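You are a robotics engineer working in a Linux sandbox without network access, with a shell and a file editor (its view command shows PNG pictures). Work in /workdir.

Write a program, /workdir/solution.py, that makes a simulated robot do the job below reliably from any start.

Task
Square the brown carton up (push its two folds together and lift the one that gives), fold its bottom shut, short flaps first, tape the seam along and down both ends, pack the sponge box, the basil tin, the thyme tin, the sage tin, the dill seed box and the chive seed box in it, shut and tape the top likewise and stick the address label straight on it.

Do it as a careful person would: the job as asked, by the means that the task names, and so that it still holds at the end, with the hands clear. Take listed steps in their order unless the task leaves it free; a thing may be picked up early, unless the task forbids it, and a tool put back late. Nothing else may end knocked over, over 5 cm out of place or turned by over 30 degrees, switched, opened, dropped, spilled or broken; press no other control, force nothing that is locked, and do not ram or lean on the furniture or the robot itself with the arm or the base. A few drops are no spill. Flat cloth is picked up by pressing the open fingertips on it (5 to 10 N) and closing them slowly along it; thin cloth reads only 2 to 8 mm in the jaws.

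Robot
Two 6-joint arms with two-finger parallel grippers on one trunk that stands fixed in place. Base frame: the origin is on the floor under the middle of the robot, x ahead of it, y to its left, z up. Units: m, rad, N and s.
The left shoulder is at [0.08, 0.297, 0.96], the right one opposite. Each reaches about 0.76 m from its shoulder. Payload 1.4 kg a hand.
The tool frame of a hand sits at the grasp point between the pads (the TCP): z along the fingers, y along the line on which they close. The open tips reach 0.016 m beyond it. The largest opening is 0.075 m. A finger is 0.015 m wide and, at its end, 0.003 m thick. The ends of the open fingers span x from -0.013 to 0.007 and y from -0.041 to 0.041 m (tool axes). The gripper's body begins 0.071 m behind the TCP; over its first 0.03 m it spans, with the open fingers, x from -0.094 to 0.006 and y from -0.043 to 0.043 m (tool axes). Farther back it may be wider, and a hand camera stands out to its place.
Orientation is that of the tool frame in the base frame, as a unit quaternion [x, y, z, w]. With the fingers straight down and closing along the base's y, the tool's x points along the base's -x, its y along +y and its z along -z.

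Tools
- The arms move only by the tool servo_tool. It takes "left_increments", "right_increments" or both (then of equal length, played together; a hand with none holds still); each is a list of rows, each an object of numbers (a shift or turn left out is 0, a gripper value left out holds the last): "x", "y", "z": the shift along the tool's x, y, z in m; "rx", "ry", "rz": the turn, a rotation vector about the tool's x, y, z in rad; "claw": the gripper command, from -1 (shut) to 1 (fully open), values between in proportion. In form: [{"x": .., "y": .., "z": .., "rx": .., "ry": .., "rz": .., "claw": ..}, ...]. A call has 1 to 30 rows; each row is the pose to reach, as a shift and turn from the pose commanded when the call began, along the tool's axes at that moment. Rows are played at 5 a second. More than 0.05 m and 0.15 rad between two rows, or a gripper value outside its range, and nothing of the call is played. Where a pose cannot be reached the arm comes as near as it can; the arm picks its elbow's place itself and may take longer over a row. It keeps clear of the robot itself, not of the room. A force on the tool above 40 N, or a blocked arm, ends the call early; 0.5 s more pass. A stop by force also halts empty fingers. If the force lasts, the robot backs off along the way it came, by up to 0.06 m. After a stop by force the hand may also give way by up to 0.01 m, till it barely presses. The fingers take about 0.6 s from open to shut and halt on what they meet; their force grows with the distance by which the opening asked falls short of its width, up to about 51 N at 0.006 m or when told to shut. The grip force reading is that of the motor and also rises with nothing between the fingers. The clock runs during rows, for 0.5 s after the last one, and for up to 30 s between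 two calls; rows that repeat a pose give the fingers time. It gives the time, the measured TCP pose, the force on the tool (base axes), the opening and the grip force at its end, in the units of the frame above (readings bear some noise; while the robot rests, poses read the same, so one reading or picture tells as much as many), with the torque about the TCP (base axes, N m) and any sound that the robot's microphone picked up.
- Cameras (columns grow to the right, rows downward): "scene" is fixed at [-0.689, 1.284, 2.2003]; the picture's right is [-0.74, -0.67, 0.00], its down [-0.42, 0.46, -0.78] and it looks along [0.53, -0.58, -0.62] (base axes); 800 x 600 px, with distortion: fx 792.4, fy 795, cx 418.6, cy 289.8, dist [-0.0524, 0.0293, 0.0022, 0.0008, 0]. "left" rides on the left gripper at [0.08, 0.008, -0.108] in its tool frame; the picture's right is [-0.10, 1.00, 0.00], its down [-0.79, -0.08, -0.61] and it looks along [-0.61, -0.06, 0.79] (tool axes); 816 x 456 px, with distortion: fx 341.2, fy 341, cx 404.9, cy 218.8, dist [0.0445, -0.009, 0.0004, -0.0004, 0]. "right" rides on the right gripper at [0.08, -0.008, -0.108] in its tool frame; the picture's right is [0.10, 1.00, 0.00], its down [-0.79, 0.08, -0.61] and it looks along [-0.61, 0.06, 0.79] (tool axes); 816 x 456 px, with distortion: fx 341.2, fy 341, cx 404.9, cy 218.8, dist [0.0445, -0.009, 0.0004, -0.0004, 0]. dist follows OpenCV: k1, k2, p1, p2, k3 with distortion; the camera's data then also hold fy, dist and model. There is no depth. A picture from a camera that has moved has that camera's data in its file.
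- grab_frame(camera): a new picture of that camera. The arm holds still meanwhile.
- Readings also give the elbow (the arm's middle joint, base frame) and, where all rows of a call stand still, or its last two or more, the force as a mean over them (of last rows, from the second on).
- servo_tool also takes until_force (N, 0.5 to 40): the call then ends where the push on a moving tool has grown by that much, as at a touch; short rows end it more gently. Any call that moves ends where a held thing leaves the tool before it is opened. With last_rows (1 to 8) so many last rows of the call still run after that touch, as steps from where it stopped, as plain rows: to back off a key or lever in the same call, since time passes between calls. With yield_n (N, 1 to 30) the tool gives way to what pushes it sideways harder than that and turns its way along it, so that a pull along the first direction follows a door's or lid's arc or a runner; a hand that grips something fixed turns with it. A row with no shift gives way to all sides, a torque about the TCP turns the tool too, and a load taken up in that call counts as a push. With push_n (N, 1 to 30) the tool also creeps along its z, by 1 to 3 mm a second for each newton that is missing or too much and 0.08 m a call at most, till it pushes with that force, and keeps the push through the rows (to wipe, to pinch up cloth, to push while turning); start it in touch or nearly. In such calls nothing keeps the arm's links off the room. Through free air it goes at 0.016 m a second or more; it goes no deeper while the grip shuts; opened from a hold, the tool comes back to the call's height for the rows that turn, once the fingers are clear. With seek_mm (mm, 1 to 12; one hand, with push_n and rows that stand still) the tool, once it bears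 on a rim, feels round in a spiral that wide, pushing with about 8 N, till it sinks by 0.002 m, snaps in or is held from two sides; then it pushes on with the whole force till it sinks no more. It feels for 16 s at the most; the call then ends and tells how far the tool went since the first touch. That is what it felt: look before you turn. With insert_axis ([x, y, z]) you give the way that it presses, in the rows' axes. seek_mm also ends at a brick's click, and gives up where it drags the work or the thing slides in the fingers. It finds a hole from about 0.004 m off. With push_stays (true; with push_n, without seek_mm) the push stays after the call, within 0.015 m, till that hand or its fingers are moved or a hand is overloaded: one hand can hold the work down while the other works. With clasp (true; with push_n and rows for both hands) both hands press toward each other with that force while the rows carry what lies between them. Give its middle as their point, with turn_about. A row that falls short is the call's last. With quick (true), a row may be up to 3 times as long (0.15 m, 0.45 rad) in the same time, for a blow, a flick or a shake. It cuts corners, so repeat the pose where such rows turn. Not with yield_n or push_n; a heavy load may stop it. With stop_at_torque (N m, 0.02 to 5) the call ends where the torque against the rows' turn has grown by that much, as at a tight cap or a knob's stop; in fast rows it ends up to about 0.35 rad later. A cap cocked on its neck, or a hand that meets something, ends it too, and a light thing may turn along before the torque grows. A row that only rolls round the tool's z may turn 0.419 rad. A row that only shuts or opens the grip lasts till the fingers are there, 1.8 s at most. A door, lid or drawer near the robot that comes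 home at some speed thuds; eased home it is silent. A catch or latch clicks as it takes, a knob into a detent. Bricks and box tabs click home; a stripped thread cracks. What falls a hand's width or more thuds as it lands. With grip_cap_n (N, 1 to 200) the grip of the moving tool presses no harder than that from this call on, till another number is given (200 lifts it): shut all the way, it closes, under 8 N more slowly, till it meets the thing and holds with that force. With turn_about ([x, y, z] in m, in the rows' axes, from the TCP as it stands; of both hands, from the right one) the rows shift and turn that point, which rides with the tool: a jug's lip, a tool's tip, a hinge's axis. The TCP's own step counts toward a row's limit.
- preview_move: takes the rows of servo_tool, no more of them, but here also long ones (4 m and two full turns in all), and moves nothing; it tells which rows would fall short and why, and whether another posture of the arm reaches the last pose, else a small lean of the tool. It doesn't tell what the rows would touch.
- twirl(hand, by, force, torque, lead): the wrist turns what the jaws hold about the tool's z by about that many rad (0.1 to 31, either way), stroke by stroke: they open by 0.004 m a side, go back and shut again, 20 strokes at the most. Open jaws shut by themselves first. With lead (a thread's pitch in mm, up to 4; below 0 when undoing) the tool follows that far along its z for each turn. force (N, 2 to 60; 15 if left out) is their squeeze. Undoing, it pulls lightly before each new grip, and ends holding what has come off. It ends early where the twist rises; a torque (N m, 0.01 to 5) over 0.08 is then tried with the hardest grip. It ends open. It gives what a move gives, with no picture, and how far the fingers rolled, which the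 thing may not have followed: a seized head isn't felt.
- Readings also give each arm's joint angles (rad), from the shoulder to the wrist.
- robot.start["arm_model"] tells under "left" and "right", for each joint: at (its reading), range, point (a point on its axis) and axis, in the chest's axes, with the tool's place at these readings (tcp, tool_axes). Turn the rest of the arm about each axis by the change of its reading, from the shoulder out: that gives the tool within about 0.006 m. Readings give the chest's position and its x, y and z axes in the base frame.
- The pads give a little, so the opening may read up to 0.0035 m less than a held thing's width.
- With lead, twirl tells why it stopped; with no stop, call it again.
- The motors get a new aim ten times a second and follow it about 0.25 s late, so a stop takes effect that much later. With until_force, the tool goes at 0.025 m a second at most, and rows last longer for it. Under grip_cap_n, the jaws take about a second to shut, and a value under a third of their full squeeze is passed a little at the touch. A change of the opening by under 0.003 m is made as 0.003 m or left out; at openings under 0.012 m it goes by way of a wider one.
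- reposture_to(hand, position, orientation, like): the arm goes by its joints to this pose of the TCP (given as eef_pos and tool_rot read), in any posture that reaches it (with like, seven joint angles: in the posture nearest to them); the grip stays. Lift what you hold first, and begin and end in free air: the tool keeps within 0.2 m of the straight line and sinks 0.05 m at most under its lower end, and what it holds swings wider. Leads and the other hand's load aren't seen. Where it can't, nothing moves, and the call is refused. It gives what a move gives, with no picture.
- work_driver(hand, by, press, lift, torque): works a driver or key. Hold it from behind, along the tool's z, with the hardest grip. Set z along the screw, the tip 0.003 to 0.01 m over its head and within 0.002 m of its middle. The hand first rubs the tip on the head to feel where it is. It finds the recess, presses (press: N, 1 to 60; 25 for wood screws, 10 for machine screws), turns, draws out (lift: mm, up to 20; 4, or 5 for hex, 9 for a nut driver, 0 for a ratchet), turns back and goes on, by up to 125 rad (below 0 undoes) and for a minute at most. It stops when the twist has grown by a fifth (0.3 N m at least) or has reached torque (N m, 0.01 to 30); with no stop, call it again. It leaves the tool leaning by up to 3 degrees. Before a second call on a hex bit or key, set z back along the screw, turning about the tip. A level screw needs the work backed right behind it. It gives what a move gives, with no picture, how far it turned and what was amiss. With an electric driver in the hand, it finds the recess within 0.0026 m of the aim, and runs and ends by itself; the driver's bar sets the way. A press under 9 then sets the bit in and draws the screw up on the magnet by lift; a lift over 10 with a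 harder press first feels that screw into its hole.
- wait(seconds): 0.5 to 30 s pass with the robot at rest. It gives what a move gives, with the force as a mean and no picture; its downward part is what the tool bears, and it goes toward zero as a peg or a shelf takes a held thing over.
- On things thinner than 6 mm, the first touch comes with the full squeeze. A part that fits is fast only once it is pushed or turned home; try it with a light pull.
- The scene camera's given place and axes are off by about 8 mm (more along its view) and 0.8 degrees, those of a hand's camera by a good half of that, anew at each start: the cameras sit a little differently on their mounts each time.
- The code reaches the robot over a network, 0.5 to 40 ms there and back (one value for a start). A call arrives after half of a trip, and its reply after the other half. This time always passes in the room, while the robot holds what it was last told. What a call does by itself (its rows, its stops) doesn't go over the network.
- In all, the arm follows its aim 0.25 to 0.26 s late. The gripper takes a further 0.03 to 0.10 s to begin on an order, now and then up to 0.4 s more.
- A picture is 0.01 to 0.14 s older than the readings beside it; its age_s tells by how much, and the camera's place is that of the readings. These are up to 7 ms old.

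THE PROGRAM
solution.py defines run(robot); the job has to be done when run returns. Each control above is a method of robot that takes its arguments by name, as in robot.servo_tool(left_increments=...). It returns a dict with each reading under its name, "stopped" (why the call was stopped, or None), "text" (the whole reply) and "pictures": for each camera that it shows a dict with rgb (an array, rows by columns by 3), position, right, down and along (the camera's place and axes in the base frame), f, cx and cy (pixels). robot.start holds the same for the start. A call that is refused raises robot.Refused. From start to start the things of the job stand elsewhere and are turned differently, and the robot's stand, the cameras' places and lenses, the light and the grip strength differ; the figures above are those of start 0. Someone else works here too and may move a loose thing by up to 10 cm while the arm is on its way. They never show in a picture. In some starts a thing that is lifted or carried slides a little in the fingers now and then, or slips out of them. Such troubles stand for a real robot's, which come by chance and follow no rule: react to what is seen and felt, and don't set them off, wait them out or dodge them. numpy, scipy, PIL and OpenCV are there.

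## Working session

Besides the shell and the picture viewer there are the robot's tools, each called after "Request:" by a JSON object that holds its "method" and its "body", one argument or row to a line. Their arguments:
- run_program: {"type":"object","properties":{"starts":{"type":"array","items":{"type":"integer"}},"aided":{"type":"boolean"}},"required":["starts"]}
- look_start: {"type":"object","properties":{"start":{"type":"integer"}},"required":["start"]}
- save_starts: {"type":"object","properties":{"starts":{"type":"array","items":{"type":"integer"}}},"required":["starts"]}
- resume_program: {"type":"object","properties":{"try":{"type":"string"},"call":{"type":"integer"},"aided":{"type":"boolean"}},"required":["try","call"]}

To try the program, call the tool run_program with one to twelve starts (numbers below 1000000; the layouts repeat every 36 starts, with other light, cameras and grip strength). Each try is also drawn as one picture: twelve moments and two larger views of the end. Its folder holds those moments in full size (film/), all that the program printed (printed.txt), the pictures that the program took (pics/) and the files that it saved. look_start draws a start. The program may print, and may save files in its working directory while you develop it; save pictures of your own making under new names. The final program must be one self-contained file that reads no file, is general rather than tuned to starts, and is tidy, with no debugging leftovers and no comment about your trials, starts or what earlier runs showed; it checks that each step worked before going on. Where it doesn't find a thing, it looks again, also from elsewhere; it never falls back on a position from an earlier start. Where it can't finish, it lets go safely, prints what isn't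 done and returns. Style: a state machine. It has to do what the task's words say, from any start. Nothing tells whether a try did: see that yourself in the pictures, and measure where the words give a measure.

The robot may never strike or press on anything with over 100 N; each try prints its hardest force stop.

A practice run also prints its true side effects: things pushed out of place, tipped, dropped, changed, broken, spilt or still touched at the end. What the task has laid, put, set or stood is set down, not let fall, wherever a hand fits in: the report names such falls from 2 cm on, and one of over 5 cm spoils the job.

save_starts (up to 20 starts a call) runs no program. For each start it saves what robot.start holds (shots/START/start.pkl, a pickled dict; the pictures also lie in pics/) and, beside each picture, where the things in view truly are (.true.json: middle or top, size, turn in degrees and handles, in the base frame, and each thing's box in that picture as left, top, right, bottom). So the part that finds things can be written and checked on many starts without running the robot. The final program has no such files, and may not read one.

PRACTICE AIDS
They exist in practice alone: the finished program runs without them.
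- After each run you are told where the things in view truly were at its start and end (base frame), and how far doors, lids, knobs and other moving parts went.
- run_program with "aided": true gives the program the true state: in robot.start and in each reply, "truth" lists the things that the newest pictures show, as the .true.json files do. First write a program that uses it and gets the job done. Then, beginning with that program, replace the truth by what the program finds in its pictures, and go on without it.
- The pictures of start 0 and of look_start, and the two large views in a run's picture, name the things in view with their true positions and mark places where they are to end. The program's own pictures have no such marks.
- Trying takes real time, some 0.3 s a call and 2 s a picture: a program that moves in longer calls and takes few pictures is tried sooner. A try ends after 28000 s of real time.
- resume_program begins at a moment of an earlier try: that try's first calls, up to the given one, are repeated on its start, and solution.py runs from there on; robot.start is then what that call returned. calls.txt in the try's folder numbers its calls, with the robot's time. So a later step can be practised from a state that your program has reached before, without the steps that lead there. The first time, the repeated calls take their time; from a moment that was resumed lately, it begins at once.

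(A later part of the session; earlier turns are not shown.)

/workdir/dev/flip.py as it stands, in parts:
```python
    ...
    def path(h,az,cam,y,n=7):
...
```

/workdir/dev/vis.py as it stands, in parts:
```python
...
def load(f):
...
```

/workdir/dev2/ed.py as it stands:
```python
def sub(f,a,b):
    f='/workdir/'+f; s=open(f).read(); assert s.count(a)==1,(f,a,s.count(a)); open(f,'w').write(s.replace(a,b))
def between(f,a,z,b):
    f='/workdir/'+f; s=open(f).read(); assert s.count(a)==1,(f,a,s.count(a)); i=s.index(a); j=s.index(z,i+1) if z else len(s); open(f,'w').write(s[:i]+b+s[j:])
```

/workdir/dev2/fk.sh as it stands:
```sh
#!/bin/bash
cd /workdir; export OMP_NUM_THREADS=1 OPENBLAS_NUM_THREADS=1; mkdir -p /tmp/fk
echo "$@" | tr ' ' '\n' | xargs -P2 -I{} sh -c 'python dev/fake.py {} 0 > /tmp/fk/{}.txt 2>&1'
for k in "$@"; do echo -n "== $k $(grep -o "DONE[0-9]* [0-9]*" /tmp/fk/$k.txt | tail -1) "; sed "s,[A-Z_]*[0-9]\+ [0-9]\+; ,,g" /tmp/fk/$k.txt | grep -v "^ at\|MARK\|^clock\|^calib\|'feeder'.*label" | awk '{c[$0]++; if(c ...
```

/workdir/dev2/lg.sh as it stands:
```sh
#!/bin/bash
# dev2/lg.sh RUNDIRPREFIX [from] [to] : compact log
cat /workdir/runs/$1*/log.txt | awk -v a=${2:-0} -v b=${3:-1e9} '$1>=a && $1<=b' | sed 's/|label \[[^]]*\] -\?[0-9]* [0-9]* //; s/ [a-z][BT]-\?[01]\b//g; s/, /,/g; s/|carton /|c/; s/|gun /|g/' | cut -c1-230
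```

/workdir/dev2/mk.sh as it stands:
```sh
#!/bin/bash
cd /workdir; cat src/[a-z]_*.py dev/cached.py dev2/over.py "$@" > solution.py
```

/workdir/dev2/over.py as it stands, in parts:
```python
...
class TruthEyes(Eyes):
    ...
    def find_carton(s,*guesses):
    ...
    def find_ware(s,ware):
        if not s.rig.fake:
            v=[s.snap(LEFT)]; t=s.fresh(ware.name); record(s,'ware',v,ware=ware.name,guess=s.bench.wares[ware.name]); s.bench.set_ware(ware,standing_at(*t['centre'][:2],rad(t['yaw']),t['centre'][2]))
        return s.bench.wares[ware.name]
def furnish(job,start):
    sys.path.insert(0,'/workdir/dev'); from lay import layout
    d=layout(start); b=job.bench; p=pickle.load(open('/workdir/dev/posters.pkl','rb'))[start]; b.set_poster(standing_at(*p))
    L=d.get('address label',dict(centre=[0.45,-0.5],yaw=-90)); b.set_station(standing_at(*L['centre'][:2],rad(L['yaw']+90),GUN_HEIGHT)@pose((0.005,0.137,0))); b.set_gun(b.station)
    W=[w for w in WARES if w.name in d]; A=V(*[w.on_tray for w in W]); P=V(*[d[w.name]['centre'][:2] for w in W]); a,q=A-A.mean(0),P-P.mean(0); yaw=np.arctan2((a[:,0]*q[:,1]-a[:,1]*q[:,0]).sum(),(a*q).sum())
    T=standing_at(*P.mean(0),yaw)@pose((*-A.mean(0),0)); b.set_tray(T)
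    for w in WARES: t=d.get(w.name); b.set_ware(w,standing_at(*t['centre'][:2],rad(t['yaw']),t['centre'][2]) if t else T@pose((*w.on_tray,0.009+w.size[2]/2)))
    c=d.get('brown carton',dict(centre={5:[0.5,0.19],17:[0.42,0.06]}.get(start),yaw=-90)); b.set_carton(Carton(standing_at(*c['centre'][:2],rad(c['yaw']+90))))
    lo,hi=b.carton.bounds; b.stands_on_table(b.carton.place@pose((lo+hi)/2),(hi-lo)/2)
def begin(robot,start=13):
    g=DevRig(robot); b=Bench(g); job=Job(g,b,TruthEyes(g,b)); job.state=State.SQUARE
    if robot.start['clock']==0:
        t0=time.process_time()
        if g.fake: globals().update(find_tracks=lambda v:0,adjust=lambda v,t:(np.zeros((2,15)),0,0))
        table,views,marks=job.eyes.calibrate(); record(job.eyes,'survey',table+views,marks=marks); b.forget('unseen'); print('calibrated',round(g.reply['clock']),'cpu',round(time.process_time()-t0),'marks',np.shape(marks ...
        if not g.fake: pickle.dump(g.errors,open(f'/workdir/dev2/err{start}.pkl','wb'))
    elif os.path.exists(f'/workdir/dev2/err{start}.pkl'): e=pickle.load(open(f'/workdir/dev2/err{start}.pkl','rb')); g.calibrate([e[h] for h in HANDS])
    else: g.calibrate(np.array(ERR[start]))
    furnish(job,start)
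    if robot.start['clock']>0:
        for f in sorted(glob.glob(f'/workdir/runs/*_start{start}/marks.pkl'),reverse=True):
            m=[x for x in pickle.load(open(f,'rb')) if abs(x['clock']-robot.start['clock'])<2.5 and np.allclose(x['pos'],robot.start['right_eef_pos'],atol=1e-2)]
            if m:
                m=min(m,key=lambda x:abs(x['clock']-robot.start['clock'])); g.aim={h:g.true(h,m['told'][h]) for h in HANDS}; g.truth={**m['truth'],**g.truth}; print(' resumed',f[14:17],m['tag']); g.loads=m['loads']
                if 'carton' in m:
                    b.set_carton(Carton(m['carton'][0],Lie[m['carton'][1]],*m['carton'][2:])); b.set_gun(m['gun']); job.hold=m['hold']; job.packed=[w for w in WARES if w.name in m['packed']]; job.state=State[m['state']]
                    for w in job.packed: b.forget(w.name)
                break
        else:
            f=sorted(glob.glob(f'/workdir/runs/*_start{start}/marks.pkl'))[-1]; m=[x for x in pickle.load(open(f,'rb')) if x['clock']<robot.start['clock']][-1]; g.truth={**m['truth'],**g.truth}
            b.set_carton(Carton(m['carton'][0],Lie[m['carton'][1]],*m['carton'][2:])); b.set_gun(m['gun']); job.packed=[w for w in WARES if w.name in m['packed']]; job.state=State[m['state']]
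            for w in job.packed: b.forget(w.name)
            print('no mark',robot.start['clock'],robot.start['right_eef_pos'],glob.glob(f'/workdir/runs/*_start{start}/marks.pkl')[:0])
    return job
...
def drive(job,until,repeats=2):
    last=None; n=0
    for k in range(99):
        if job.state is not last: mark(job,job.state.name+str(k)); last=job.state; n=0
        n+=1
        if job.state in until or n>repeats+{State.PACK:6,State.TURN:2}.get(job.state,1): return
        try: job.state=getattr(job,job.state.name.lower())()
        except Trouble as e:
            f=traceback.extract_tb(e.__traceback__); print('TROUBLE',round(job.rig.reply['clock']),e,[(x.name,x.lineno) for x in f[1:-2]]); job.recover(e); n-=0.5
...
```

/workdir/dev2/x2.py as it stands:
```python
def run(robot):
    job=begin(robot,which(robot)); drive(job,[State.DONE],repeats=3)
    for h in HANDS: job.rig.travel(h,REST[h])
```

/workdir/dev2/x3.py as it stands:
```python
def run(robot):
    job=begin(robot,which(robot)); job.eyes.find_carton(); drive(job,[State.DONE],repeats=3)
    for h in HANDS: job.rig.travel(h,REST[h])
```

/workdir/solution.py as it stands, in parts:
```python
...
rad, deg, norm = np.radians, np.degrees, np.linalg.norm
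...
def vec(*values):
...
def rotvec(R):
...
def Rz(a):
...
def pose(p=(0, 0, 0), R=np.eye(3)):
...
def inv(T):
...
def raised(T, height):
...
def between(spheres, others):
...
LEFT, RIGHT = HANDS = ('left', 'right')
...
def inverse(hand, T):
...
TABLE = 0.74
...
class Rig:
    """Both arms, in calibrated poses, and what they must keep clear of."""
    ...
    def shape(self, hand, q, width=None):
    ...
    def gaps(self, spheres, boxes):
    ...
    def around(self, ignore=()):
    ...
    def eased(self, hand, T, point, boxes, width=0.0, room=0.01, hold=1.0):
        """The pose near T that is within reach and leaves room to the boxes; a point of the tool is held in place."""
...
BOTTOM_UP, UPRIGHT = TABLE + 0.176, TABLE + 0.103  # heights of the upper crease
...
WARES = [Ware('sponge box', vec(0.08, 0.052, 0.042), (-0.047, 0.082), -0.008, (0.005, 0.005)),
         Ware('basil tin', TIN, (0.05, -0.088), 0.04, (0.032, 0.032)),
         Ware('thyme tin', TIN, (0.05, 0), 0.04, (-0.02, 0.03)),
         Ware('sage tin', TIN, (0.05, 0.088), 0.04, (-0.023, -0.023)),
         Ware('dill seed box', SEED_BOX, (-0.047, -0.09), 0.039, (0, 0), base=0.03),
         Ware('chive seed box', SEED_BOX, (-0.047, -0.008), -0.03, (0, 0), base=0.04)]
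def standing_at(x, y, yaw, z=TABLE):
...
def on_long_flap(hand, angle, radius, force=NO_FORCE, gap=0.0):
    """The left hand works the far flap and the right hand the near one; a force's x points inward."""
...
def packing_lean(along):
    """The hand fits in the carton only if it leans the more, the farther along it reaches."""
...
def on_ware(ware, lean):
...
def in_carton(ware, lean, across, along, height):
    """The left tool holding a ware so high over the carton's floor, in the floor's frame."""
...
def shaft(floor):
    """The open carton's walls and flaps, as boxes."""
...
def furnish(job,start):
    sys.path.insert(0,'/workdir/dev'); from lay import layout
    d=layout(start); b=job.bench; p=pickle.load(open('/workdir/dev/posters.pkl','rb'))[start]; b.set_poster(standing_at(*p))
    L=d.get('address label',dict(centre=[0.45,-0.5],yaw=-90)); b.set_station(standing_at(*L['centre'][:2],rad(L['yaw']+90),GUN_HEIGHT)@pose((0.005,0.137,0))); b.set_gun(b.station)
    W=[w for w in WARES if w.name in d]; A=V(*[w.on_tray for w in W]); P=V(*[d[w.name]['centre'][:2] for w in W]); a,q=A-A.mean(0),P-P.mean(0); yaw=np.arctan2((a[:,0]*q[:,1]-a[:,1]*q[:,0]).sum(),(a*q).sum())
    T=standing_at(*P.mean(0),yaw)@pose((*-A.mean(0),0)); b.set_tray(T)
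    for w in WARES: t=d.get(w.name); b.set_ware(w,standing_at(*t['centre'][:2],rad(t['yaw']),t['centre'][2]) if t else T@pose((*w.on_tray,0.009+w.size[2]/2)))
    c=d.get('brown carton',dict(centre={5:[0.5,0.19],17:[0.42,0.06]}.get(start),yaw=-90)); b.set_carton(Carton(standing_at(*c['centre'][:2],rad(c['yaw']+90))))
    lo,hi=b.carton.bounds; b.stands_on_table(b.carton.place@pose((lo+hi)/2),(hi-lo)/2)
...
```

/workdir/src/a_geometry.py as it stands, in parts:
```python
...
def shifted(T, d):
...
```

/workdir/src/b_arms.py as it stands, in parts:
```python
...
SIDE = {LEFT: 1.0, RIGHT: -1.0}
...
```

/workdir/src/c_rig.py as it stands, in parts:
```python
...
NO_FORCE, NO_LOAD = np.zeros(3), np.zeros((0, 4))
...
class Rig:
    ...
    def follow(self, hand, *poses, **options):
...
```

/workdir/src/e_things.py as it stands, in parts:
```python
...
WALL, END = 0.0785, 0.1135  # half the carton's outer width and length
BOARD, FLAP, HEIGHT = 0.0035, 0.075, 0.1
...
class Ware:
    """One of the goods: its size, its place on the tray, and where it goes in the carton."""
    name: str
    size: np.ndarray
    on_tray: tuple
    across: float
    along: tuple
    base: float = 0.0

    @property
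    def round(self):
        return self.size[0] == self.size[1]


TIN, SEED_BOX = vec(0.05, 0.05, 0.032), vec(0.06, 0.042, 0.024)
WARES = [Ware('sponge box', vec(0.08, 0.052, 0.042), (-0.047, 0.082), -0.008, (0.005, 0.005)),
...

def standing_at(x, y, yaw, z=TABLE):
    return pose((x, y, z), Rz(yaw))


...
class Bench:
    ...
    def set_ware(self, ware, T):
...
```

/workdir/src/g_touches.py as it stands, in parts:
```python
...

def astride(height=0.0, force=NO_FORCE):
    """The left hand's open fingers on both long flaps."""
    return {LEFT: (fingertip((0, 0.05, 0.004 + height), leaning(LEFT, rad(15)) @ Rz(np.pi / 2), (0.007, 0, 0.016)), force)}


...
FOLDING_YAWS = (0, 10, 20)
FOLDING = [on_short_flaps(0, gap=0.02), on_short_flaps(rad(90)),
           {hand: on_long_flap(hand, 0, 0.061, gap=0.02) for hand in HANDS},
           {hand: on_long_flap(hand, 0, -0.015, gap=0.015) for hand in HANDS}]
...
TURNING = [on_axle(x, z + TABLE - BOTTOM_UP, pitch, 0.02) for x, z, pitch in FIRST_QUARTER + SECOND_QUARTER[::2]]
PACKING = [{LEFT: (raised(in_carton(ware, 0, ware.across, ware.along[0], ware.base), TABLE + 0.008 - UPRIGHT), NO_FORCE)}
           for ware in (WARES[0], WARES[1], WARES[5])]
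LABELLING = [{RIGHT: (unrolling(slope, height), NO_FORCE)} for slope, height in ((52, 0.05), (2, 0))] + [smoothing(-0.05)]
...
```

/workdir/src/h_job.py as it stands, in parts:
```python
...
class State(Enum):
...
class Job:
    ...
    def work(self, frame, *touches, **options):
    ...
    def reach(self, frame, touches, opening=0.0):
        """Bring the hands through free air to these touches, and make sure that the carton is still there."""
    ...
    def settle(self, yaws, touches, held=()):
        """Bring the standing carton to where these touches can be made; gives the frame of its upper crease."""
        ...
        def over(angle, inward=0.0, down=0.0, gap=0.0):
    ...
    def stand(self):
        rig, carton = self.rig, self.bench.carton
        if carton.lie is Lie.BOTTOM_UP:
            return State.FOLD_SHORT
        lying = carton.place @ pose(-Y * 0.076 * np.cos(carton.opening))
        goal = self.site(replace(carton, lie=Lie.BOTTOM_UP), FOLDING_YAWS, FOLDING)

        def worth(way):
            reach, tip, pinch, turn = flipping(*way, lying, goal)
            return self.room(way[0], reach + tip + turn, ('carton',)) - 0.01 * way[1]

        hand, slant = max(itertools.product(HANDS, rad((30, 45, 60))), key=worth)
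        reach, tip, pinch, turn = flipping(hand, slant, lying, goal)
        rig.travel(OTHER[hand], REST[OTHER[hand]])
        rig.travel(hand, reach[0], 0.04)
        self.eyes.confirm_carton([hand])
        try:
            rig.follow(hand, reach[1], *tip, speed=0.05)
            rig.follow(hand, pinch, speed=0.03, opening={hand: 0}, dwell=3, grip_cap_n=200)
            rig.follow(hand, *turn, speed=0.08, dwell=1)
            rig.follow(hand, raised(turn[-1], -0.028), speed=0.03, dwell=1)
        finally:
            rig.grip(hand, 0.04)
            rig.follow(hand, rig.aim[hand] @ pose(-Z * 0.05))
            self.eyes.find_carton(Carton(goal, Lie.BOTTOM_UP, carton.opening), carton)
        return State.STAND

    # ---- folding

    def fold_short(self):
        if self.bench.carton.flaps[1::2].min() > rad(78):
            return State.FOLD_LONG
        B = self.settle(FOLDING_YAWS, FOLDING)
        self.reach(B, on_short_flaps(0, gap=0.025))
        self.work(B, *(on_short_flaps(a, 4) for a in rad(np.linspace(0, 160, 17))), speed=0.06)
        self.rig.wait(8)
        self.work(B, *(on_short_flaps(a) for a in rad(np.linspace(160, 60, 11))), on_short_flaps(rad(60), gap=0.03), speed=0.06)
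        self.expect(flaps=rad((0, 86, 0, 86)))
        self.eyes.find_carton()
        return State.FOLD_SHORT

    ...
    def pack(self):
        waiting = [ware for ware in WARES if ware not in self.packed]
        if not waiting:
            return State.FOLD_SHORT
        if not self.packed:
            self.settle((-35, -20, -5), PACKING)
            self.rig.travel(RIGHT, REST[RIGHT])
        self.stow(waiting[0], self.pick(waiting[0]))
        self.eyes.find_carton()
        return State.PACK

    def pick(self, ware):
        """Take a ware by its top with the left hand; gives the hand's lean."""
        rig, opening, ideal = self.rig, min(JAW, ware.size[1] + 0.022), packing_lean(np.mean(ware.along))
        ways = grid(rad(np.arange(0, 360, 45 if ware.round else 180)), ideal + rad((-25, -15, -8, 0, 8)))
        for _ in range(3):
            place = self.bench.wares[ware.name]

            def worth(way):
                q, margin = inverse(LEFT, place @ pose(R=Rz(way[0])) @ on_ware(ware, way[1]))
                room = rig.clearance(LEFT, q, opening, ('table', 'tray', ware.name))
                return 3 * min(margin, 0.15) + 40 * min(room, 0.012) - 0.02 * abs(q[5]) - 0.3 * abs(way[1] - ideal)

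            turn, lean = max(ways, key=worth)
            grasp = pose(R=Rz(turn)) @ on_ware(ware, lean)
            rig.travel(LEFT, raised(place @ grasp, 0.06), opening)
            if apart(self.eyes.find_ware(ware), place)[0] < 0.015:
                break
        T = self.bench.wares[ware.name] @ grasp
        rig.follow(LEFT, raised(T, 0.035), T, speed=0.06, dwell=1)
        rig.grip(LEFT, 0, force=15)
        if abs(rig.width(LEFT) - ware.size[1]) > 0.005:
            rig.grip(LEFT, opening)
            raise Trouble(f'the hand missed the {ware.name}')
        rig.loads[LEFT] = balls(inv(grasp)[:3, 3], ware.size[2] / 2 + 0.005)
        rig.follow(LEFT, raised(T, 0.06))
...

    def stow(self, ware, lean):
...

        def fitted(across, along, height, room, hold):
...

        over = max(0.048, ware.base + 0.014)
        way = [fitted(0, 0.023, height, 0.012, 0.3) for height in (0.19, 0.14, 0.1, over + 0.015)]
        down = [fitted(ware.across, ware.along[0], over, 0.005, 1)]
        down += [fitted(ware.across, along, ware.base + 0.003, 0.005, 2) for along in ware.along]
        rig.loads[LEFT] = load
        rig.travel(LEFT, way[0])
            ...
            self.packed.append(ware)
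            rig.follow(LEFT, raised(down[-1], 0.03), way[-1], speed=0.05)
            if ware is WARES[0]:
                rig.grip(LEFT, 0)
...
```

View /workdir/runs/084_start0/film.png

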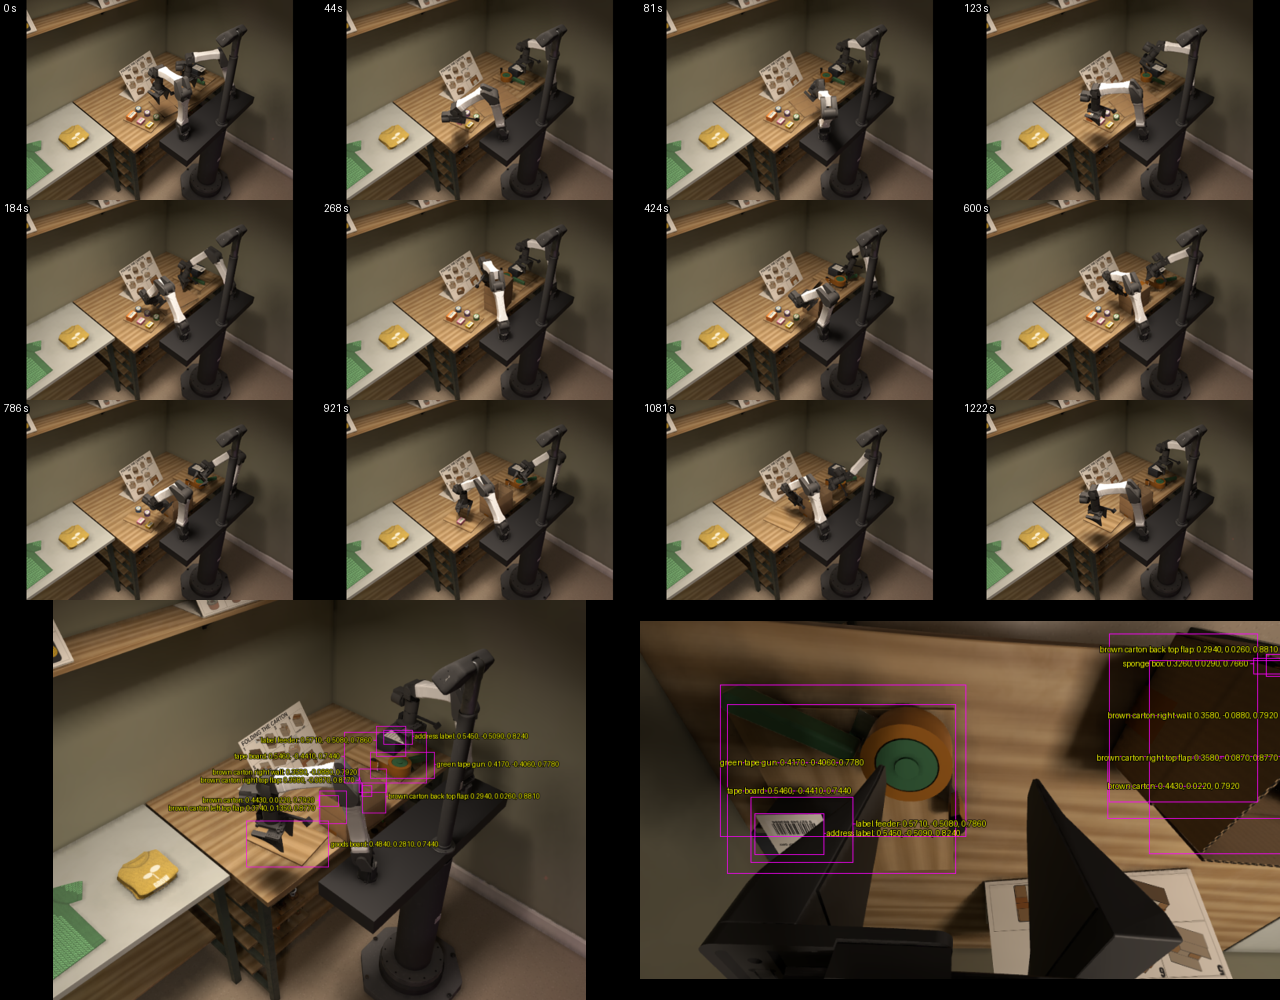

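```bash
cd /workdir; cat > /tmp/w.py <<'E'
import pickle,glob,sys,numpy as np
for f in sorted(glob.glob(f'/workdir/runs/{sys.argv[1]}*/look*_carton.pkl')):
    d=pickle.load(open(f,'rb')); c=d['carton']
    if c[1]!='UPRIGHT': continue
    P=c[0]; o=[]
    for n in ('sponge box','basil tin','thyme tin','sage tin','dill seed box','chive seed box'):
        t=d['truth'].get(n)
        if t:
            p=P[:3,:3].T@(np.array(t['centre'])-P[:3,3])
            if abs(p[0])<0.08 and abs(p[1])<0.12: o.append(f"{n[:3]}{'*' if n in d['fresh'] else ''}{(p*1e3).round().astype(int).tolist()}t{t['tilt']}")
    print(f[-18:-11],round(d['clock']),P[:2,3].round(3),round(np.degrees(np.arctan2(P[1,0],P[0,0]))),*o)
E
python /tmp/w.py 084 | head -9; dev2/lg.sh 084 765 822 | cut -c1-200 | sed 's/ [a-z][BTW]-\?[0-9]*//g'
```

```text
look030 668 [ 0.385 -0.019] 4
look032 694 [0.371 0.019] -4
look034 748 [0.371 0.019] -4 spo*[-40, 2, 27]t3
look036 789 [0.371 0.019] -4 spo*[-40, 2, 27]t3 bas*[46, 25, 22]t6
look038 829 [0.371 0.019] -4 spo*[-40, 2, 27]t3 bas*[45, 75, 23]t0 thy*[48, 20, 22]t5
look040 873 [0.371 0.019] -4 spo*[-40, 1, 27]t3 bas*[45, 76, 23]t0 thy*[50, 26, 22]t6 sag*[45, -24, 33]t49
look042 914 [0.373 0.018] -3 spo*[-40, 1, 27]t3 bas*[45, 77, 23]t0 thy*[50, 25, 22]t6 sag*[45, -28, 33]t58 dil*[41, 5, 62]t25
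look044 957 [0.373 0.018] -3 spo*[-40, 1, 27]t3 bas*[45, 77, 23]t0 thy*[50, 25, 22]t6 sag*[45, -30, 32]t72 dil*[43, 6, 59]t19 chi*[-31, -1, 59]t3
look046 985 [0.373 0.019] -3 spo*[-40, 2, 27]t3 bas*[45, 77, 23]t0 thy*[50, 25, 22]t6 sag*[44, -29, 32]t72 dil*[43, 7, 59]t18 chi*[-31, -1, 59]t3
767.4 stow:1474 |c[0.447,0.017,0.792] -94 90 l[370,45,962]F[-2,4,-2]w49 r[294,-117,974]F[1,0,-1]w74
770.0 stow:1477 |c[0.447,0.017,0.792] -94 90 l[373,42,830]F[0,0,1]w49 r[294,-117,974]F[1,-1,0]w74
773.1 stow:1478 |c[0.447,0.017,0.792] -94 90 l[412,44,778]F[0,0,2]w49 r[294,-117,974]F[1,0,-2]w74
774.8 stow:1479 |c[0.447,0.017,0.792] -94 90 l[411,44,777]F[-2,2,1]w58 r[294,-117,974]F[0,0,-1]w74
777.0 stow:1481 |c[0.447,0.017,0.792] -94 90 l[374,42,831]F[-6,6,0]w58 r[294,-117,974]F[1,-1,-1]w74
779.1 stow:1486 |c[0.447,0.017,0.792] -94 90 l[371,44,960]F[6,-6,2]w58 r[294,-117,974]F[0,-2,0]w74
787.7 look:828 |c[0.447,0.017,0.792] -94 90 l[302,160,972]F[0,-1,2]w75 r[294,-117,974]F[0,-1,0]w74
789.3 look:828 |c[0.447,0.017,0.792] -94 90 l[302,160,972]F[1,0,2]w75 r[294,-117,974]F[0,0,0]w74
793.8 pick:1444 |c[0.447,0.017,0.792] -94 90 l[494,229,828]F[-1,0,1]w72 r[294,-117,974]F[0,0,0]w74
795.7 pick:1448 |c[0.447,0.017,0.792] -94 90 l[494,230,766]F[-5,0,1]w72 r[294,-117,974]F[0,0,0]w74
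798.9 pick:1449 |c[0.447,0.017,0.792] -94 90 l[494,230,766]F[0,0,0]w49 r[294,-117,974]F[1,0,-1]w74
800.0 pick:1454 |c[0.447,0.017,0.792] -94 90 l[495,231,824]F[7,-1,-1]w49 r[294,-117,974]F[-1,0,-1]w74
806.0 stow:1474 |c[0.447,0.017,0.792] -94 90 l[372,43,960]F[-1,1,1]w49 r[294,-117,974]F[0,0,0]w74
808.6 stow:1477 |c[0.447,0.017,0.792] -94 90 l[372,42,831]F[-2,3,2]w49 r[294,-117,974]F[1,0,0]w74
813.1 stow:1478 |c[0.447,0.017,0.792] -94 90 l[411,39,778]F[0,1,0]w49 r[294,-117,974]F[0,-1,0]w74
814.8 stow:1479 |c[0.447,0.017,0.792] -94 90 l[411,39,777]F[-2,4,2]w58 r[294,-117,974]F[0,-1,-1]w74
817.0 stow:1481 |c[0.447,0.017,0.792] -94 90 l[372,44,833]F[-4,4,0]w58 r[294,-117,974]F[1,-1,0]w74
819.1 stow:1486 |c[0.447,0.017,0.792] -94 90 l[371,43,957]F[-2,3,-2]w58 r[294,-117,974]F[0,0,0]w74
```

```bash
cd /workdir; cat dev/fake.py | head -60; cat > /tmp/t1.py <<'E'
import sys; sys.path.insert(0,'/workdir'); sys.path.insert(0,'/workdir/dev')
from solution import *
class R: start=pickle.load(open('/workdir/shots/0/start.pkl','rb'))
rig=Rig(R)
for place in (standing_at(0.371,0.019,rad(-4)),standing_at(0.42,0.06,rad(-20))):
  floor=raised(place,0.008); boxes=shaft(floor)+rig.around(('carton','table'))
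  for ware,across,along,h in [(WARES[1],0.04,a,0.003) for a in (-0.04,-0.03,-0.023,0.032,0.04,0.048)]+[(WARES[1],-0.04,0,0.045),(WARES[4],0.039,0,0.033),(replace(WARES[4],size=vec(0.042,0.06,0.024)),0.033,0,0.057)]:
    lean=packing_lean(along); held=inv(on_ware(ware,lean))
    T=floor@in_carton(ware,lean,across,along,h); E=rig.eased(LEFT,T,held[:3,3],boxes,ware.size[1]+0.006,0.005,2); th=inv(floor)@E@held
    q,m=inverse(LEFT,E); print(across,along,'->',(th[:3,3]*1e3).round(),deg(rotvec(th[:3,:3]@Rz(-np.pi/2))).round(),'gap',(rig.gaps(rig.shape(LEFT,q,ware.size[1]+0.006),boxes).min()*1e3).round(),round(m,2))
E
python /tmp/t1.py
```

```text
"""offline kinematic robot: python dev/fake.py RUN TAG  (runs solution.py from that mark)"""
import sys,pickle,os,numpy as np,time
from scipy.spatial.transform import Rotation as Ro
sys.path.insert(0,'/workdir'); import solution as S
class Fake:
    Refused=RuntimeError
    def __init__(s,run,tag):
        if tag=='0':
            st=pickle.load(open(f'/workdir/shots/{run}/start.pkl','rb')); s.clock=0; s.w={h:0.075 for h in S.HANDS}; s.truth=[]; s.T={h:S.pose(st[h+'_eef_pos'],Ro.from_quat(st[h+'_tool_rot']).as_matrix()) for h in S.HANDS}; s.start=s.rep(); return
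        start=int(run.split('start')[1]); m=[x for x in pickle.load(open(f'/workdir/runs/{run}/marks.pkl','rb')) if x['tag']==tag][-1]
        s.clock=m['clock']; s.T={h:np.eye(4) for h in S.HANDS}; s.w={h:0.0 for h in S.HANDS}; s.truth=list(m['truth'].values()); s.start=s.rep()
        s.T={h:m['told'][h] if 'told' in m else S.old_told(start,h,m['cmd'][h]) for h in S.HANDS}; s.start=s.rep(); s.start['right_eef_pos']=m['pos']; s.log=[]
    def rep(s):
        r=dict(clock=s.clock,stopped=None,text='',truth=s.truth)
        for h,T in s.T.items():
            r[h+'_eef_pos']=T[:3,3].tolist(); r[h+'_tool_rot']=Ro.from_matrix(T[:3,:3]).as_quat().tolist(); r[h+'_gripper_width']=s.w[h]; r[h+'_joint angles']=np.insert(S.inverse(h,T)[0],2,0); r[h+'_contact_force']=[0,0,0]; r[h+'_grasp_force']=0; r[h+'_wrist_torque']=[0,0,0]
        return r
    def servo_tool(s,**k):
        for h in S.HANDS:
            rows=k.get(h+'_increments')
            if not rows: continue
            last=T0=s.T[h]
            for r in rows:
                T=T0@S.nudge([r.get(a,0) for a in ('x','y','z','rx','ry','rz')]); d,a=S.apart(last,T); last=T
                if d>0.05 or a>0.15: print('  FAKE: row too long',h,round(d,3),round(a,3))
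                if 'claw' in r: s.w[h]=(r['claw']+1)*0.0375
            s.T[h]=T; n=len(rows)
        s.clock+=0.2*n+0.5; return s.rep()
    def wait(s,seconds): return s.rep()
    def grab_frame(s,camera):
        r=s.rep(); r['pictures']={camera:dict(rgb=np.zeros((4,4,3),np.uint8))}; return r
if __name__=='__main__':
    os.makedirs('/tmp/fake',exist_ok=True); os.chdir('/tmp/fake'); t=time.time(); r=Fake(sys.argv[1],sys.argv[2]); S.run(r); print('clock',r.clock,'cpu',time.time()-t)
0.04 -0.04 -> [ 40. -40.  19.] [ -9. -21.  -2.] gap 3.0 1.18
0.04 -0.03 -> [ 40. -30.  19.] [ -7. -21.  -1.] gap 3.0 1.2
0.04 -0.023 -> [ 40. -23.  19.] [ -5. -21.  -1.] gap 4.0 1.2
0.04 0.032 -> [39. 27. 23.] [ -5. -19.  -4.] gap -12.0 0.87
0.04 0.04 -> [39. 35. 24.] [ -5. -17.  -7.] gap -16.0 0.82
0.04 0.048 -> [41. 48. 22.] [ -3.  -7. -29.] gap -12.0 0.78
-0.04 0 -> [-40.  -0.  61.] [-3. 20.  1.] gap 5.0 0.11
0.039 0 -> [39. -0. 45.] [ -0. -19.  -2.] gap 5.0 0.87
0.033 0 -> [33. -0. 69.] [ -0. -18.  -2.] gap 5.0 0.78
0.04 -0.04 -> [ 40. -40.  19.] [ -9. -21.  -2.] gap 3.0 0.78
0.04 -0.03 -> [ 40. -30.  19.] [ -7. -21.  -1.] gap 3.0 0.8
0.04 -0.023 -> [ 40. -23.  19.] [ -5. -21.  -1.] gap 4.0 0.81
0.04 0.032 -> [40. 31. 20.] [ -2. -22.  -3.] gap 0.0 0.82
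0.04 0.04 -> [40. 39. 20.] [ -2. -22.  -5.] gap -2.0 0.8
0.04 0.048 -> [40. 47. 20.] [ -2. -20.  -7.] gap -5.0 0.77
-0.04 0 -> [-39.  -0.  61.] [-3. 19.  2.] gap 4.0 0.08
0.039 0 -> [39. -0. 45.] [ -0. -19.  -2.] gap 5.0 0.83
0.033 0 -> [33. -0. 69.] [ -0. -18.  -2.] gap 5.0 0.83
```

```bash
cd /workdir; cat > /tmp/t1.py <<'E'
import sys; sys.path.insert(0,'/workdir'); sys.path.insert(0,'/workdir/dev')
from solution import *
class R: start=pickle.load(open('/workdir/shots/0/start.pkl','rb'))
rig=Rig(R)
for place in (standing_at(0.371,0.019,rad(-4)),standing_at(0.42,0.06,rad(-20)),standing_at(0.42,0.0,rad(20))):
 for z in (UPRIGHT,BOTTOM_UP):
  B=raised(place,z-TABLE); o=[]
  for r,gap in ((0.1,-0.125),(0.06,-0.125),(0.06,-0.175)):
    s={};m={}
    for h in HANDS:
        q,m[h]=inverse(h,B@on_long_flap(h,0,r,gap=gap)[0]); s[h]=rig.shape(h,q,0.0)
    fl=[(B@pose((0,k*0.112,0.0375)),vec(0.075,0.002,0.0375)) for k in (-1,1)]
    o.append((round(between(s[LEFT],s[RIGHT])*1e3),[round(m[h],2) for h in HANDS],[round(rig.gaps(s[h],fl).min()*1e3) for h in HANDS],[round(rig.gaps(s[h],rig.around()).min()*1e3) for h in HANDS]))
  print(o)
E
python /tmp/t1.py | sed 's/np.float64//g'
```

```text
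[(6, [(0.81), (1.12)], [50, 42], [99, 100]), (6, [(0.81), (1.02)], [23, 23], [97, 99]), (14, [(0.83), (1.13)], [23, 23], [83, 96])]
[(6, [(0.56), (1.05)], [50, 42], [100, 101]), (6, [(0.72), (1.19)], [23, 23], [99, 101]), (14, [(0.8), (1.13)], [23, 23], [102, 98])]
[(6, [(0.24), (1.29)], [50, 42], [84, 96]), (6, [(0.38), (1.26)], [23, 23], [82, 94]), (14, [(0.49), (1.22)], [23, 23], [91, 91])]
[(6, [(-0.06), (0.9)], [50, 42], [83, 97]), (6, [(0.12), (1.12)], [23, 23], [84, 97]), (14, [(0.22), (0.9)], [23, 23], [94, 93])]
[(6, [(1.04), (0.68)], [50, 42], [99, 93]), (6, [(1.04), (0.68)], [23, 23], [98, 91]), (14, [(0.89), (0.66)], [23, 23], [93, 82])]
[(6, [(0.92), (0.6)], [50, 42], [101, 93]), (6, [(1.04), (0.68)], [23, 23], [100, 93]), (14, [(0.95), (0.39)], [23, 23], [102, 83])]
```

```bash
cd /workdir; cat > /tmp/e.py <<'E'
from ed import *
sub('src/g_touches.py','''def astride(''','''def spreading(out, height=0.0, force=0.0):
    """Each hand inside the long flap that the other one folds, so far out beyond the wall."""
    touches = {}
    for hand, side in SIDE.items():
        T = on_long_flap(hand, 0, 0.06 + height, gap=BOARD - 2 * WALL - out)[0]
        touches[hand] = shifted(T, Y * side * 0.014), -X * side * force
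    return touches


def astride(''')
sub('src/h_job.py','''    def fold_short(self):
        if self.bench.carton.flaps[1::2].min() > rad(78):
            return State.FOLD_LONG
        B = self.settle(FOLDING_YAWS, FOLDING)
''','''    def spread(self, B):
        """Bend the long flaps out a little: leaning in, they would bar the way of the short ones."""
        self.reach(B, spreading(-0.025, 0.04))
        self.work(B, spreading(-0.025), spreading(0, force=2), spreading(0.018, force=3), speed=0.05, dwell=6)
        self.work(B, spreading(-0.015), spreading(-0.015, 0.04), speed=0.06)
        self.eyes.find_carton()

    def fold_short(self):
        flaps = self.bench.carton.flaps
        if flaps[1::2].min() > rad(78):
            return State.FOLD_LONG
        B = self.settle(FOLDING_YAWS, FOLDING)
        if flaps[::2].max() > rad(1.5):
            self.spread(B)
            return State.FOLD_SHORT
''')
between('src/e_things.py','TIN, SEED_BOX =','\n\ndef standing_at','''# The goods lie near the carton's middle, where they leave the short flaps room to be folded well in.
TIN = vec(0.05, 0.05, 0.032)
WARES = [Ware('sponge box', vec(0.08, 0.052, 0.042), (-0.047, 0.082), -0.008, 0.005),
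         Ware('basil tin', TIN, (0.05, -0.088), 0.04, 0.033),
         Ware('thyme tin', TIN, (0.05, 0), 0.04, -0.032),
         Ware('sage tin', TIN, (0.05, 0.088), -0.04, 0, base=0.041),
         Ware('dill seed box', vec(0.06, 0.042, 0.024), (-0.047, -0.09), 0.04, 0, base=0.03),
         Ware('chive seed box', vec(0.042, 0.06, 0.024), (-0.047, -0.008), 0.035, 0, base=0.054)]
''')
sub('src/e_things.py','    along: tuple\n','    along: float\n')
sub('src/e_things.py','its size, its place on the tray,','its size, with y where the jaws close, its place on the tray,')
sub('src/g_touches.py','ware.across, ware.along[0], ware.base), TABLE + 0.008 - UPRIGHT), NO_FORCE)}\n           for ware in (WARES[0], WARES[1], WARES[5])]','ware.across, ware.along, ware.base), TABLE + 0.008 - UPRIGHT), NO_FORCE)}\n           for ware in WARES[:4]]')
sub('src/h_job.py','packing_lean(np.mean(ware.along))','packing_lean(ware.along)')
sub('src/h_job.py','''        over = max(0.048, ware.base + 0.014)
        way = [fitted(0, 0.023, height, 0.012, 0.3) for height in (0.19, 0.14, 0.1, over + 0.015)]
        down = [fitted(ware.across, ware.along[0], over, 0.005, 1)]
        down += [fitted(ware.across, along, ware.base + 0.003, 0.005, 2) for along in ware.along]
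''','''        over = 0.006 + max(other.base + other.size[2] for other in self.packed or [ware])
        way = [fitted(0, 0.023, height, 0.012, 0.3) for height in (0.19, 0.14, 0.11, over + 0.015)]
        down = [fitted(ware.across, ware.along, over, 0.005, 1), fitted(ware.across, ware.along, ware.base + 0.003, 0.005, 2)]
''')
sub('src/h_job.py','''            rig.follow(LEFT, raised(down[-1], 0.03), way[-1], speed=0.05)
''','''            rig.follow(LEFT, raised(down[-1], max(0.03, over - ware.base)), way[-1], speed=0.05)
''')
sub('src/h_job.py','''        finally:
            rig.follow(LEFT, *way[2::-1])



''','''        finally:
            rig.follow(LEFT, *way[2::-1])

''')
sub('src/h_job.py','''        if not self.packed:
            self.settle((-35, -20, -5), PACKING)
''','''        if not self.packed:
            if self.bench.carton.flaps[::2].max() > rad(1.5):
                self.spread(self.settle(FOLDING_YAWS, FOLDING))
            self.settle((-35, -20, -5), PACKING)
''')
sub('dev2/over.py',"s.bench.set_ware(ware,standing_at(*t['centre'][:2],rad(t['yaw']),t['centre'][2]))","s.bench.set_ware(ware,standing_at(*t['centre'][:2],rad(t['yaw']+90*(ware.name[0]=='c')),t['centre'][2]))")
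sub('dev2/over.py',"standing_at(*t['centre'][:2],rad(t['yaw']),t['centre'][2]) if t else","standing_at(*t['centre'][:2],rad(t['yaw']+90*(w.name[0]=='c')),t['centre'][2]) if t else")
sub('dev2/over.py',"{State.PACK:6,State.TURN:2}","{State.PACK:6,State.TURN:2,State.FOLD_SHORT:2}")
E
PYTHONPATH=dev2 python /tmp/e.py; dev2/mk.sh dev2/x2.py; dev2/fk.sh 0 2 3 5 12 13; dev/call.sh 084
```

```text
== 0  TROUBLE 202 the folds did not give [('square', 1178)];TROUBLE 241 the folds did not give [('square', 1178)];TROUBLE 282 the folds did not give [('square', 1178)];TROUBLE 322 the folds did not give [('square', 1178)];TROUBLE 362 the folds did not give [('square', 1178)];TROUBLE 402 the folds did not give [('square', 1178)];TROUBLE 443 the folds did not give [('square', 1178)];
== 2  TROUBLE 205 the folds did not give [('square', 1178)];TROUBLE 247 the folds did not give [('square', 1178)];TROUBLE 288 the folds did not give [('square', 1178)];TROUBLE 331 the folds did not give [('square', 1178)];TROUBLE 373 the folds did not give [('square', 1178)];TROUBLE 415 the folds did not give [('square', 1178)];TROUBLE 459 the folds did not give [('square', 1178)];
== 3  TROUBLE 179 the folds did not give [('square', 1178)];TROUBLE 217 the folds did not give [('square', 1178)];TROUBLE 257 the folds did not give [('square', 1178)];TROUBLE 297 the folds did not give [('square', 1178)];TROUBLE 337 the folds did not give [('square', 1178)];TROUBLE 379 the folds did not give [('square', 1178)];TROUBLE 420 the folds did not give [('square', 1178)];
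== 5  TROUBLE 183 the folds did not give [('square', 1178)];TROUBLE 223 the folds did not give [('square', 1178)];TROUBLE 265 the folds did not give [('square', 1178)];TROUBLE 306 the folds did not give [('square', 1178)];TROUBLE 348 the folds did not give [('square', 1178)];TROUBLE 391 the folds did not give [('square', 1178)];TROUBLE 435 the folds did not give [('square', 1178)];
== 12  TROUBLE 204 the folds did not give [('square', 1178)];TROUBLE 243 the folds did not give [('square', 1178)];TROUBLE 283 the folds did not give [('square', 1178)];TROUBLE 322 the folds did not give [('square', 1178)];TROUBLE 363 the folds did not give [('square', 1178)];TROUBLE 405 the folds did not give [('square', 1178)];TROUBLE 446 the folds did not give [('square', 1178)];
== 13  TROUBLE 208 the folds did not give [('square', 1178)];TROUBLE 251 the folds did not give [('square', 1178)];TROUBLE 294 the folds did not give [('square', 1178)];TROUBLE 336 the folds did not give [('square', 1178)];TROUBLE 380 the folds did not give [('square', 1178)];TROUBLE 424 the folds did not give [('square', 1178)];TROUBLE 467 the folds did not give [('square', 1178)];
SQUARE0 161.5 ['100 161.5 s servo_tool', '101 161.5 s grab_frame', '102 161.5 s grab_frame']
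STAND2 239.9 ['133 239.9 s servo_tool', '134 239.9 s grab_frame', '135 239.9 s grab_frame']
FOLD_SHORT4 280.9 ['147 280.9 s servo_tool', '148 280.9 s grab_frame', '149 280.9 s grab_frame']
FOLD_LONG6 344.9 ['170 344.9 s servo_tool', '171 344.9 s grab_frame', '172 344.9 s grab_frame']
TAPE8 412.1 ['192 412.1 s servo_tool', '193 412.1 s grab_frame', '194 412.1 s grab_frame']
TURN10 574.4 ['257 574.4 s servo_tool', '258 574.4 s grab_frame', '259 574.4 s grab_frame']
PACK13 667.7 ['293 667.7 s servo_tool', '294 667.7 s grab_frame', '295 667.7 s grab_frame']
FOLD_SHORT20 956.9 ['407 956.9 s servo_tool', '408 957.0 s grab_frame', '409 957.0 s grab_frame']
```

```bash
cd /workdir; cat > /tmp/e.py <<'E'
from ed import *
sub('dev2/over.py',"job.state=State.SQUARE\n","job.state=State.SQUARE\n    if g.fake: job.break_open=lambda C:0\n")
E
PYTHONPATH=dev2 python /tmp/e.py; dev2/mk.sh dev2/x2.py; dev2/fk.sh 0 2 3 5 12 13; dev2/mk.sh dev2/x3.py
```

```text
== 0 DONE30 1196 
== 2 DONE30 1190 
== 3 DONE30 1159 
== 5 DONE30 1193   limit left -0.12 pick 1471;  limit left -0.12 pick 1477;
== 12 DONE30 1181   limit left -0.2 pick 1471;  limit left -0.27 pick 1477;
== 13 DONE30 1193 
```

Request:
{"method": "resume_program", "body": {
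  "try": "084_start0",
  "call": 293,
  "aided": true
}}

```text
start 0: the program ran to its end; ended at 1328 s after 256 calls; force stops 0; side effects: none; picture: runs/085_start0/film.png
truly, at the start (base frame, m): brown carton middle [0.469, 0.024, 0.742], turned -103.0 degrees; sponge box middle [0.555, 0.342, 0.77], turned -76.0 degrees; brown carton inside top [0.426, 0.034, 0.818], turned -103.0 degrees; basil tin middle [0.407, 0.215, 0.765], turned -87.0 degrees; thyme tin middle [0.494, 0.231, 0.765], turned -79.0 degrees; sage tin middle [0.58, 0.248, 0.765], turned -71.0 degrees; dill seed box middle [0.387, 0.309, 0.761], turned -82.0 degrees; chive seed box middle [0.467, 0.325, 0.761], turned -79.0 degrees; address label middle [0.545, -0.509, 0.824], turned -87.0 degrees; brown carton back bottom flap middle [0.349, -0.102, 0.751], turned to 0.0 degrees (shut 90.0, open 0.0); brown carton front bottom flap middle [0.382, 0.044, 0.742], turned to 0.0 degrees (shut 90.0, open 0.0); brown carton left bottom flap middle [0.394, 0.077, 0.748], turned to 0.0 degrees (shut 90.0, open 0.0); brown carton back wall middle [0.435, -0.122, 0.751], turned to 178.0 degrees (shut 90.0, open 0.0); goods board middle [0.484, 0.281, 0.744], turned -79.0 degrees; brown carton left wall middle [0.477, 0.058, 0.748], turned to 2.0 degrees (shut 90.0, open 0.0); brown carton back top flap middle [0.522, -0.142, 0.751], turned to 0.0 degrees (shut 90.0, open 0.0)
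truly, at the end (base frame, m): brown carton middle [0.505, 0.018, 0.792], turned -79.0 degrees; address label middle [0.545, -0.509, 0.824], turned -87.0 degrees; brown carton right wall middle [0.453, -0.109, 0.792], turned to 87.4 degrees (shut 90.0, open 0.0); brown carton right top flap middle [0.444, -0.072, 0.839], turned to 90.6 degrees (shut 90.0, open 0.0); green tape gun middle [0.544, -0.373, 0.778], turned 3.0 degrees; tape board middle [0.546, -0.441, 0.744], turned -87.0 degrees; brown carton back top flap middle [0.393, -0.011, 0.843], turned to 90.2 degrees (shut 90.0, open 0.0); label feeder middle [0.571, -0.508, 0.786], turned -87.0 degrees; goods board middle [0.484, 0.281, 0.744], turned -79.0 degrees; brown carton back wall middle [0.356, -0.018, 0.792], turned to 92.6 degrees (shut 90.0, open 0.0); brown carton front top flap middle [0.468, 0.011, 0.843], turned to 90.3 degrees (shut 90.0, open 0.0); brown carton left wall middle [0.408, 0.11, 0.792], turned to 87.4 degrees (shut 90.0, open 0.0); brown carton left top flap middle [0.418, 0.073, 0.838], turned to 92.1 degrees (shut 90.0, open 0.0)
truly, parts that move: brown carton back bottom flap turns from 90 (shut) to 0 (open) degrees: 0 at the start, -2.5 to 90.4 on the way, 90 at the end; brown carton front bottom flap turns from 90 (shut) to 0 (open) degrees: 0 at the start, -1.5 to 90.3 on the way, 90 at the end; brown carton left bottom flap turns from 90 (shut) to 0 (open) degrees: 0 at the start, 0 to 151.5 on the way, 89.7 at the end; brown carton back wall turns from 90 (shut) to 0 (open) degrees: 178 at the start, 45 to 178 on the way, 92.6 at the end; brown carton left wall turns from 90 (shut) to 0 (open) degrees: 2 at the start, 2 to 135.1 on the way, 87.4 at the end; brown carton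 back top flap turns from 90 (shut) to 0 (open) degrees: 0 at the start, 0 to 90.4 on the way, 90.2 at the end; brown carton right bottom flap turns from 90 (shut) to 0 (open) degrees: -0 at the start, -0 to 155.5 on the way, 89.7 at the end; brown carton left top flap turns from 90 (shut) to 0 (open) degrees: 0 at the start, 0 to 153.4 on the way, 92.1 at the end
 resumed 084 PACK13
PACK0 671; FOLD_SHORT7 956; FOLD_LONG9 1023; TAPE11 1089; RETURN_GUN13 1236; LABEL15 1256; TROUBLE 1309 stopped in row 4 (right hand): the held thing left the tool; the commanded pose is now the measured one [('label', 1520), ('follow', 372), ('move', 369)]
DONE17 1320;
```

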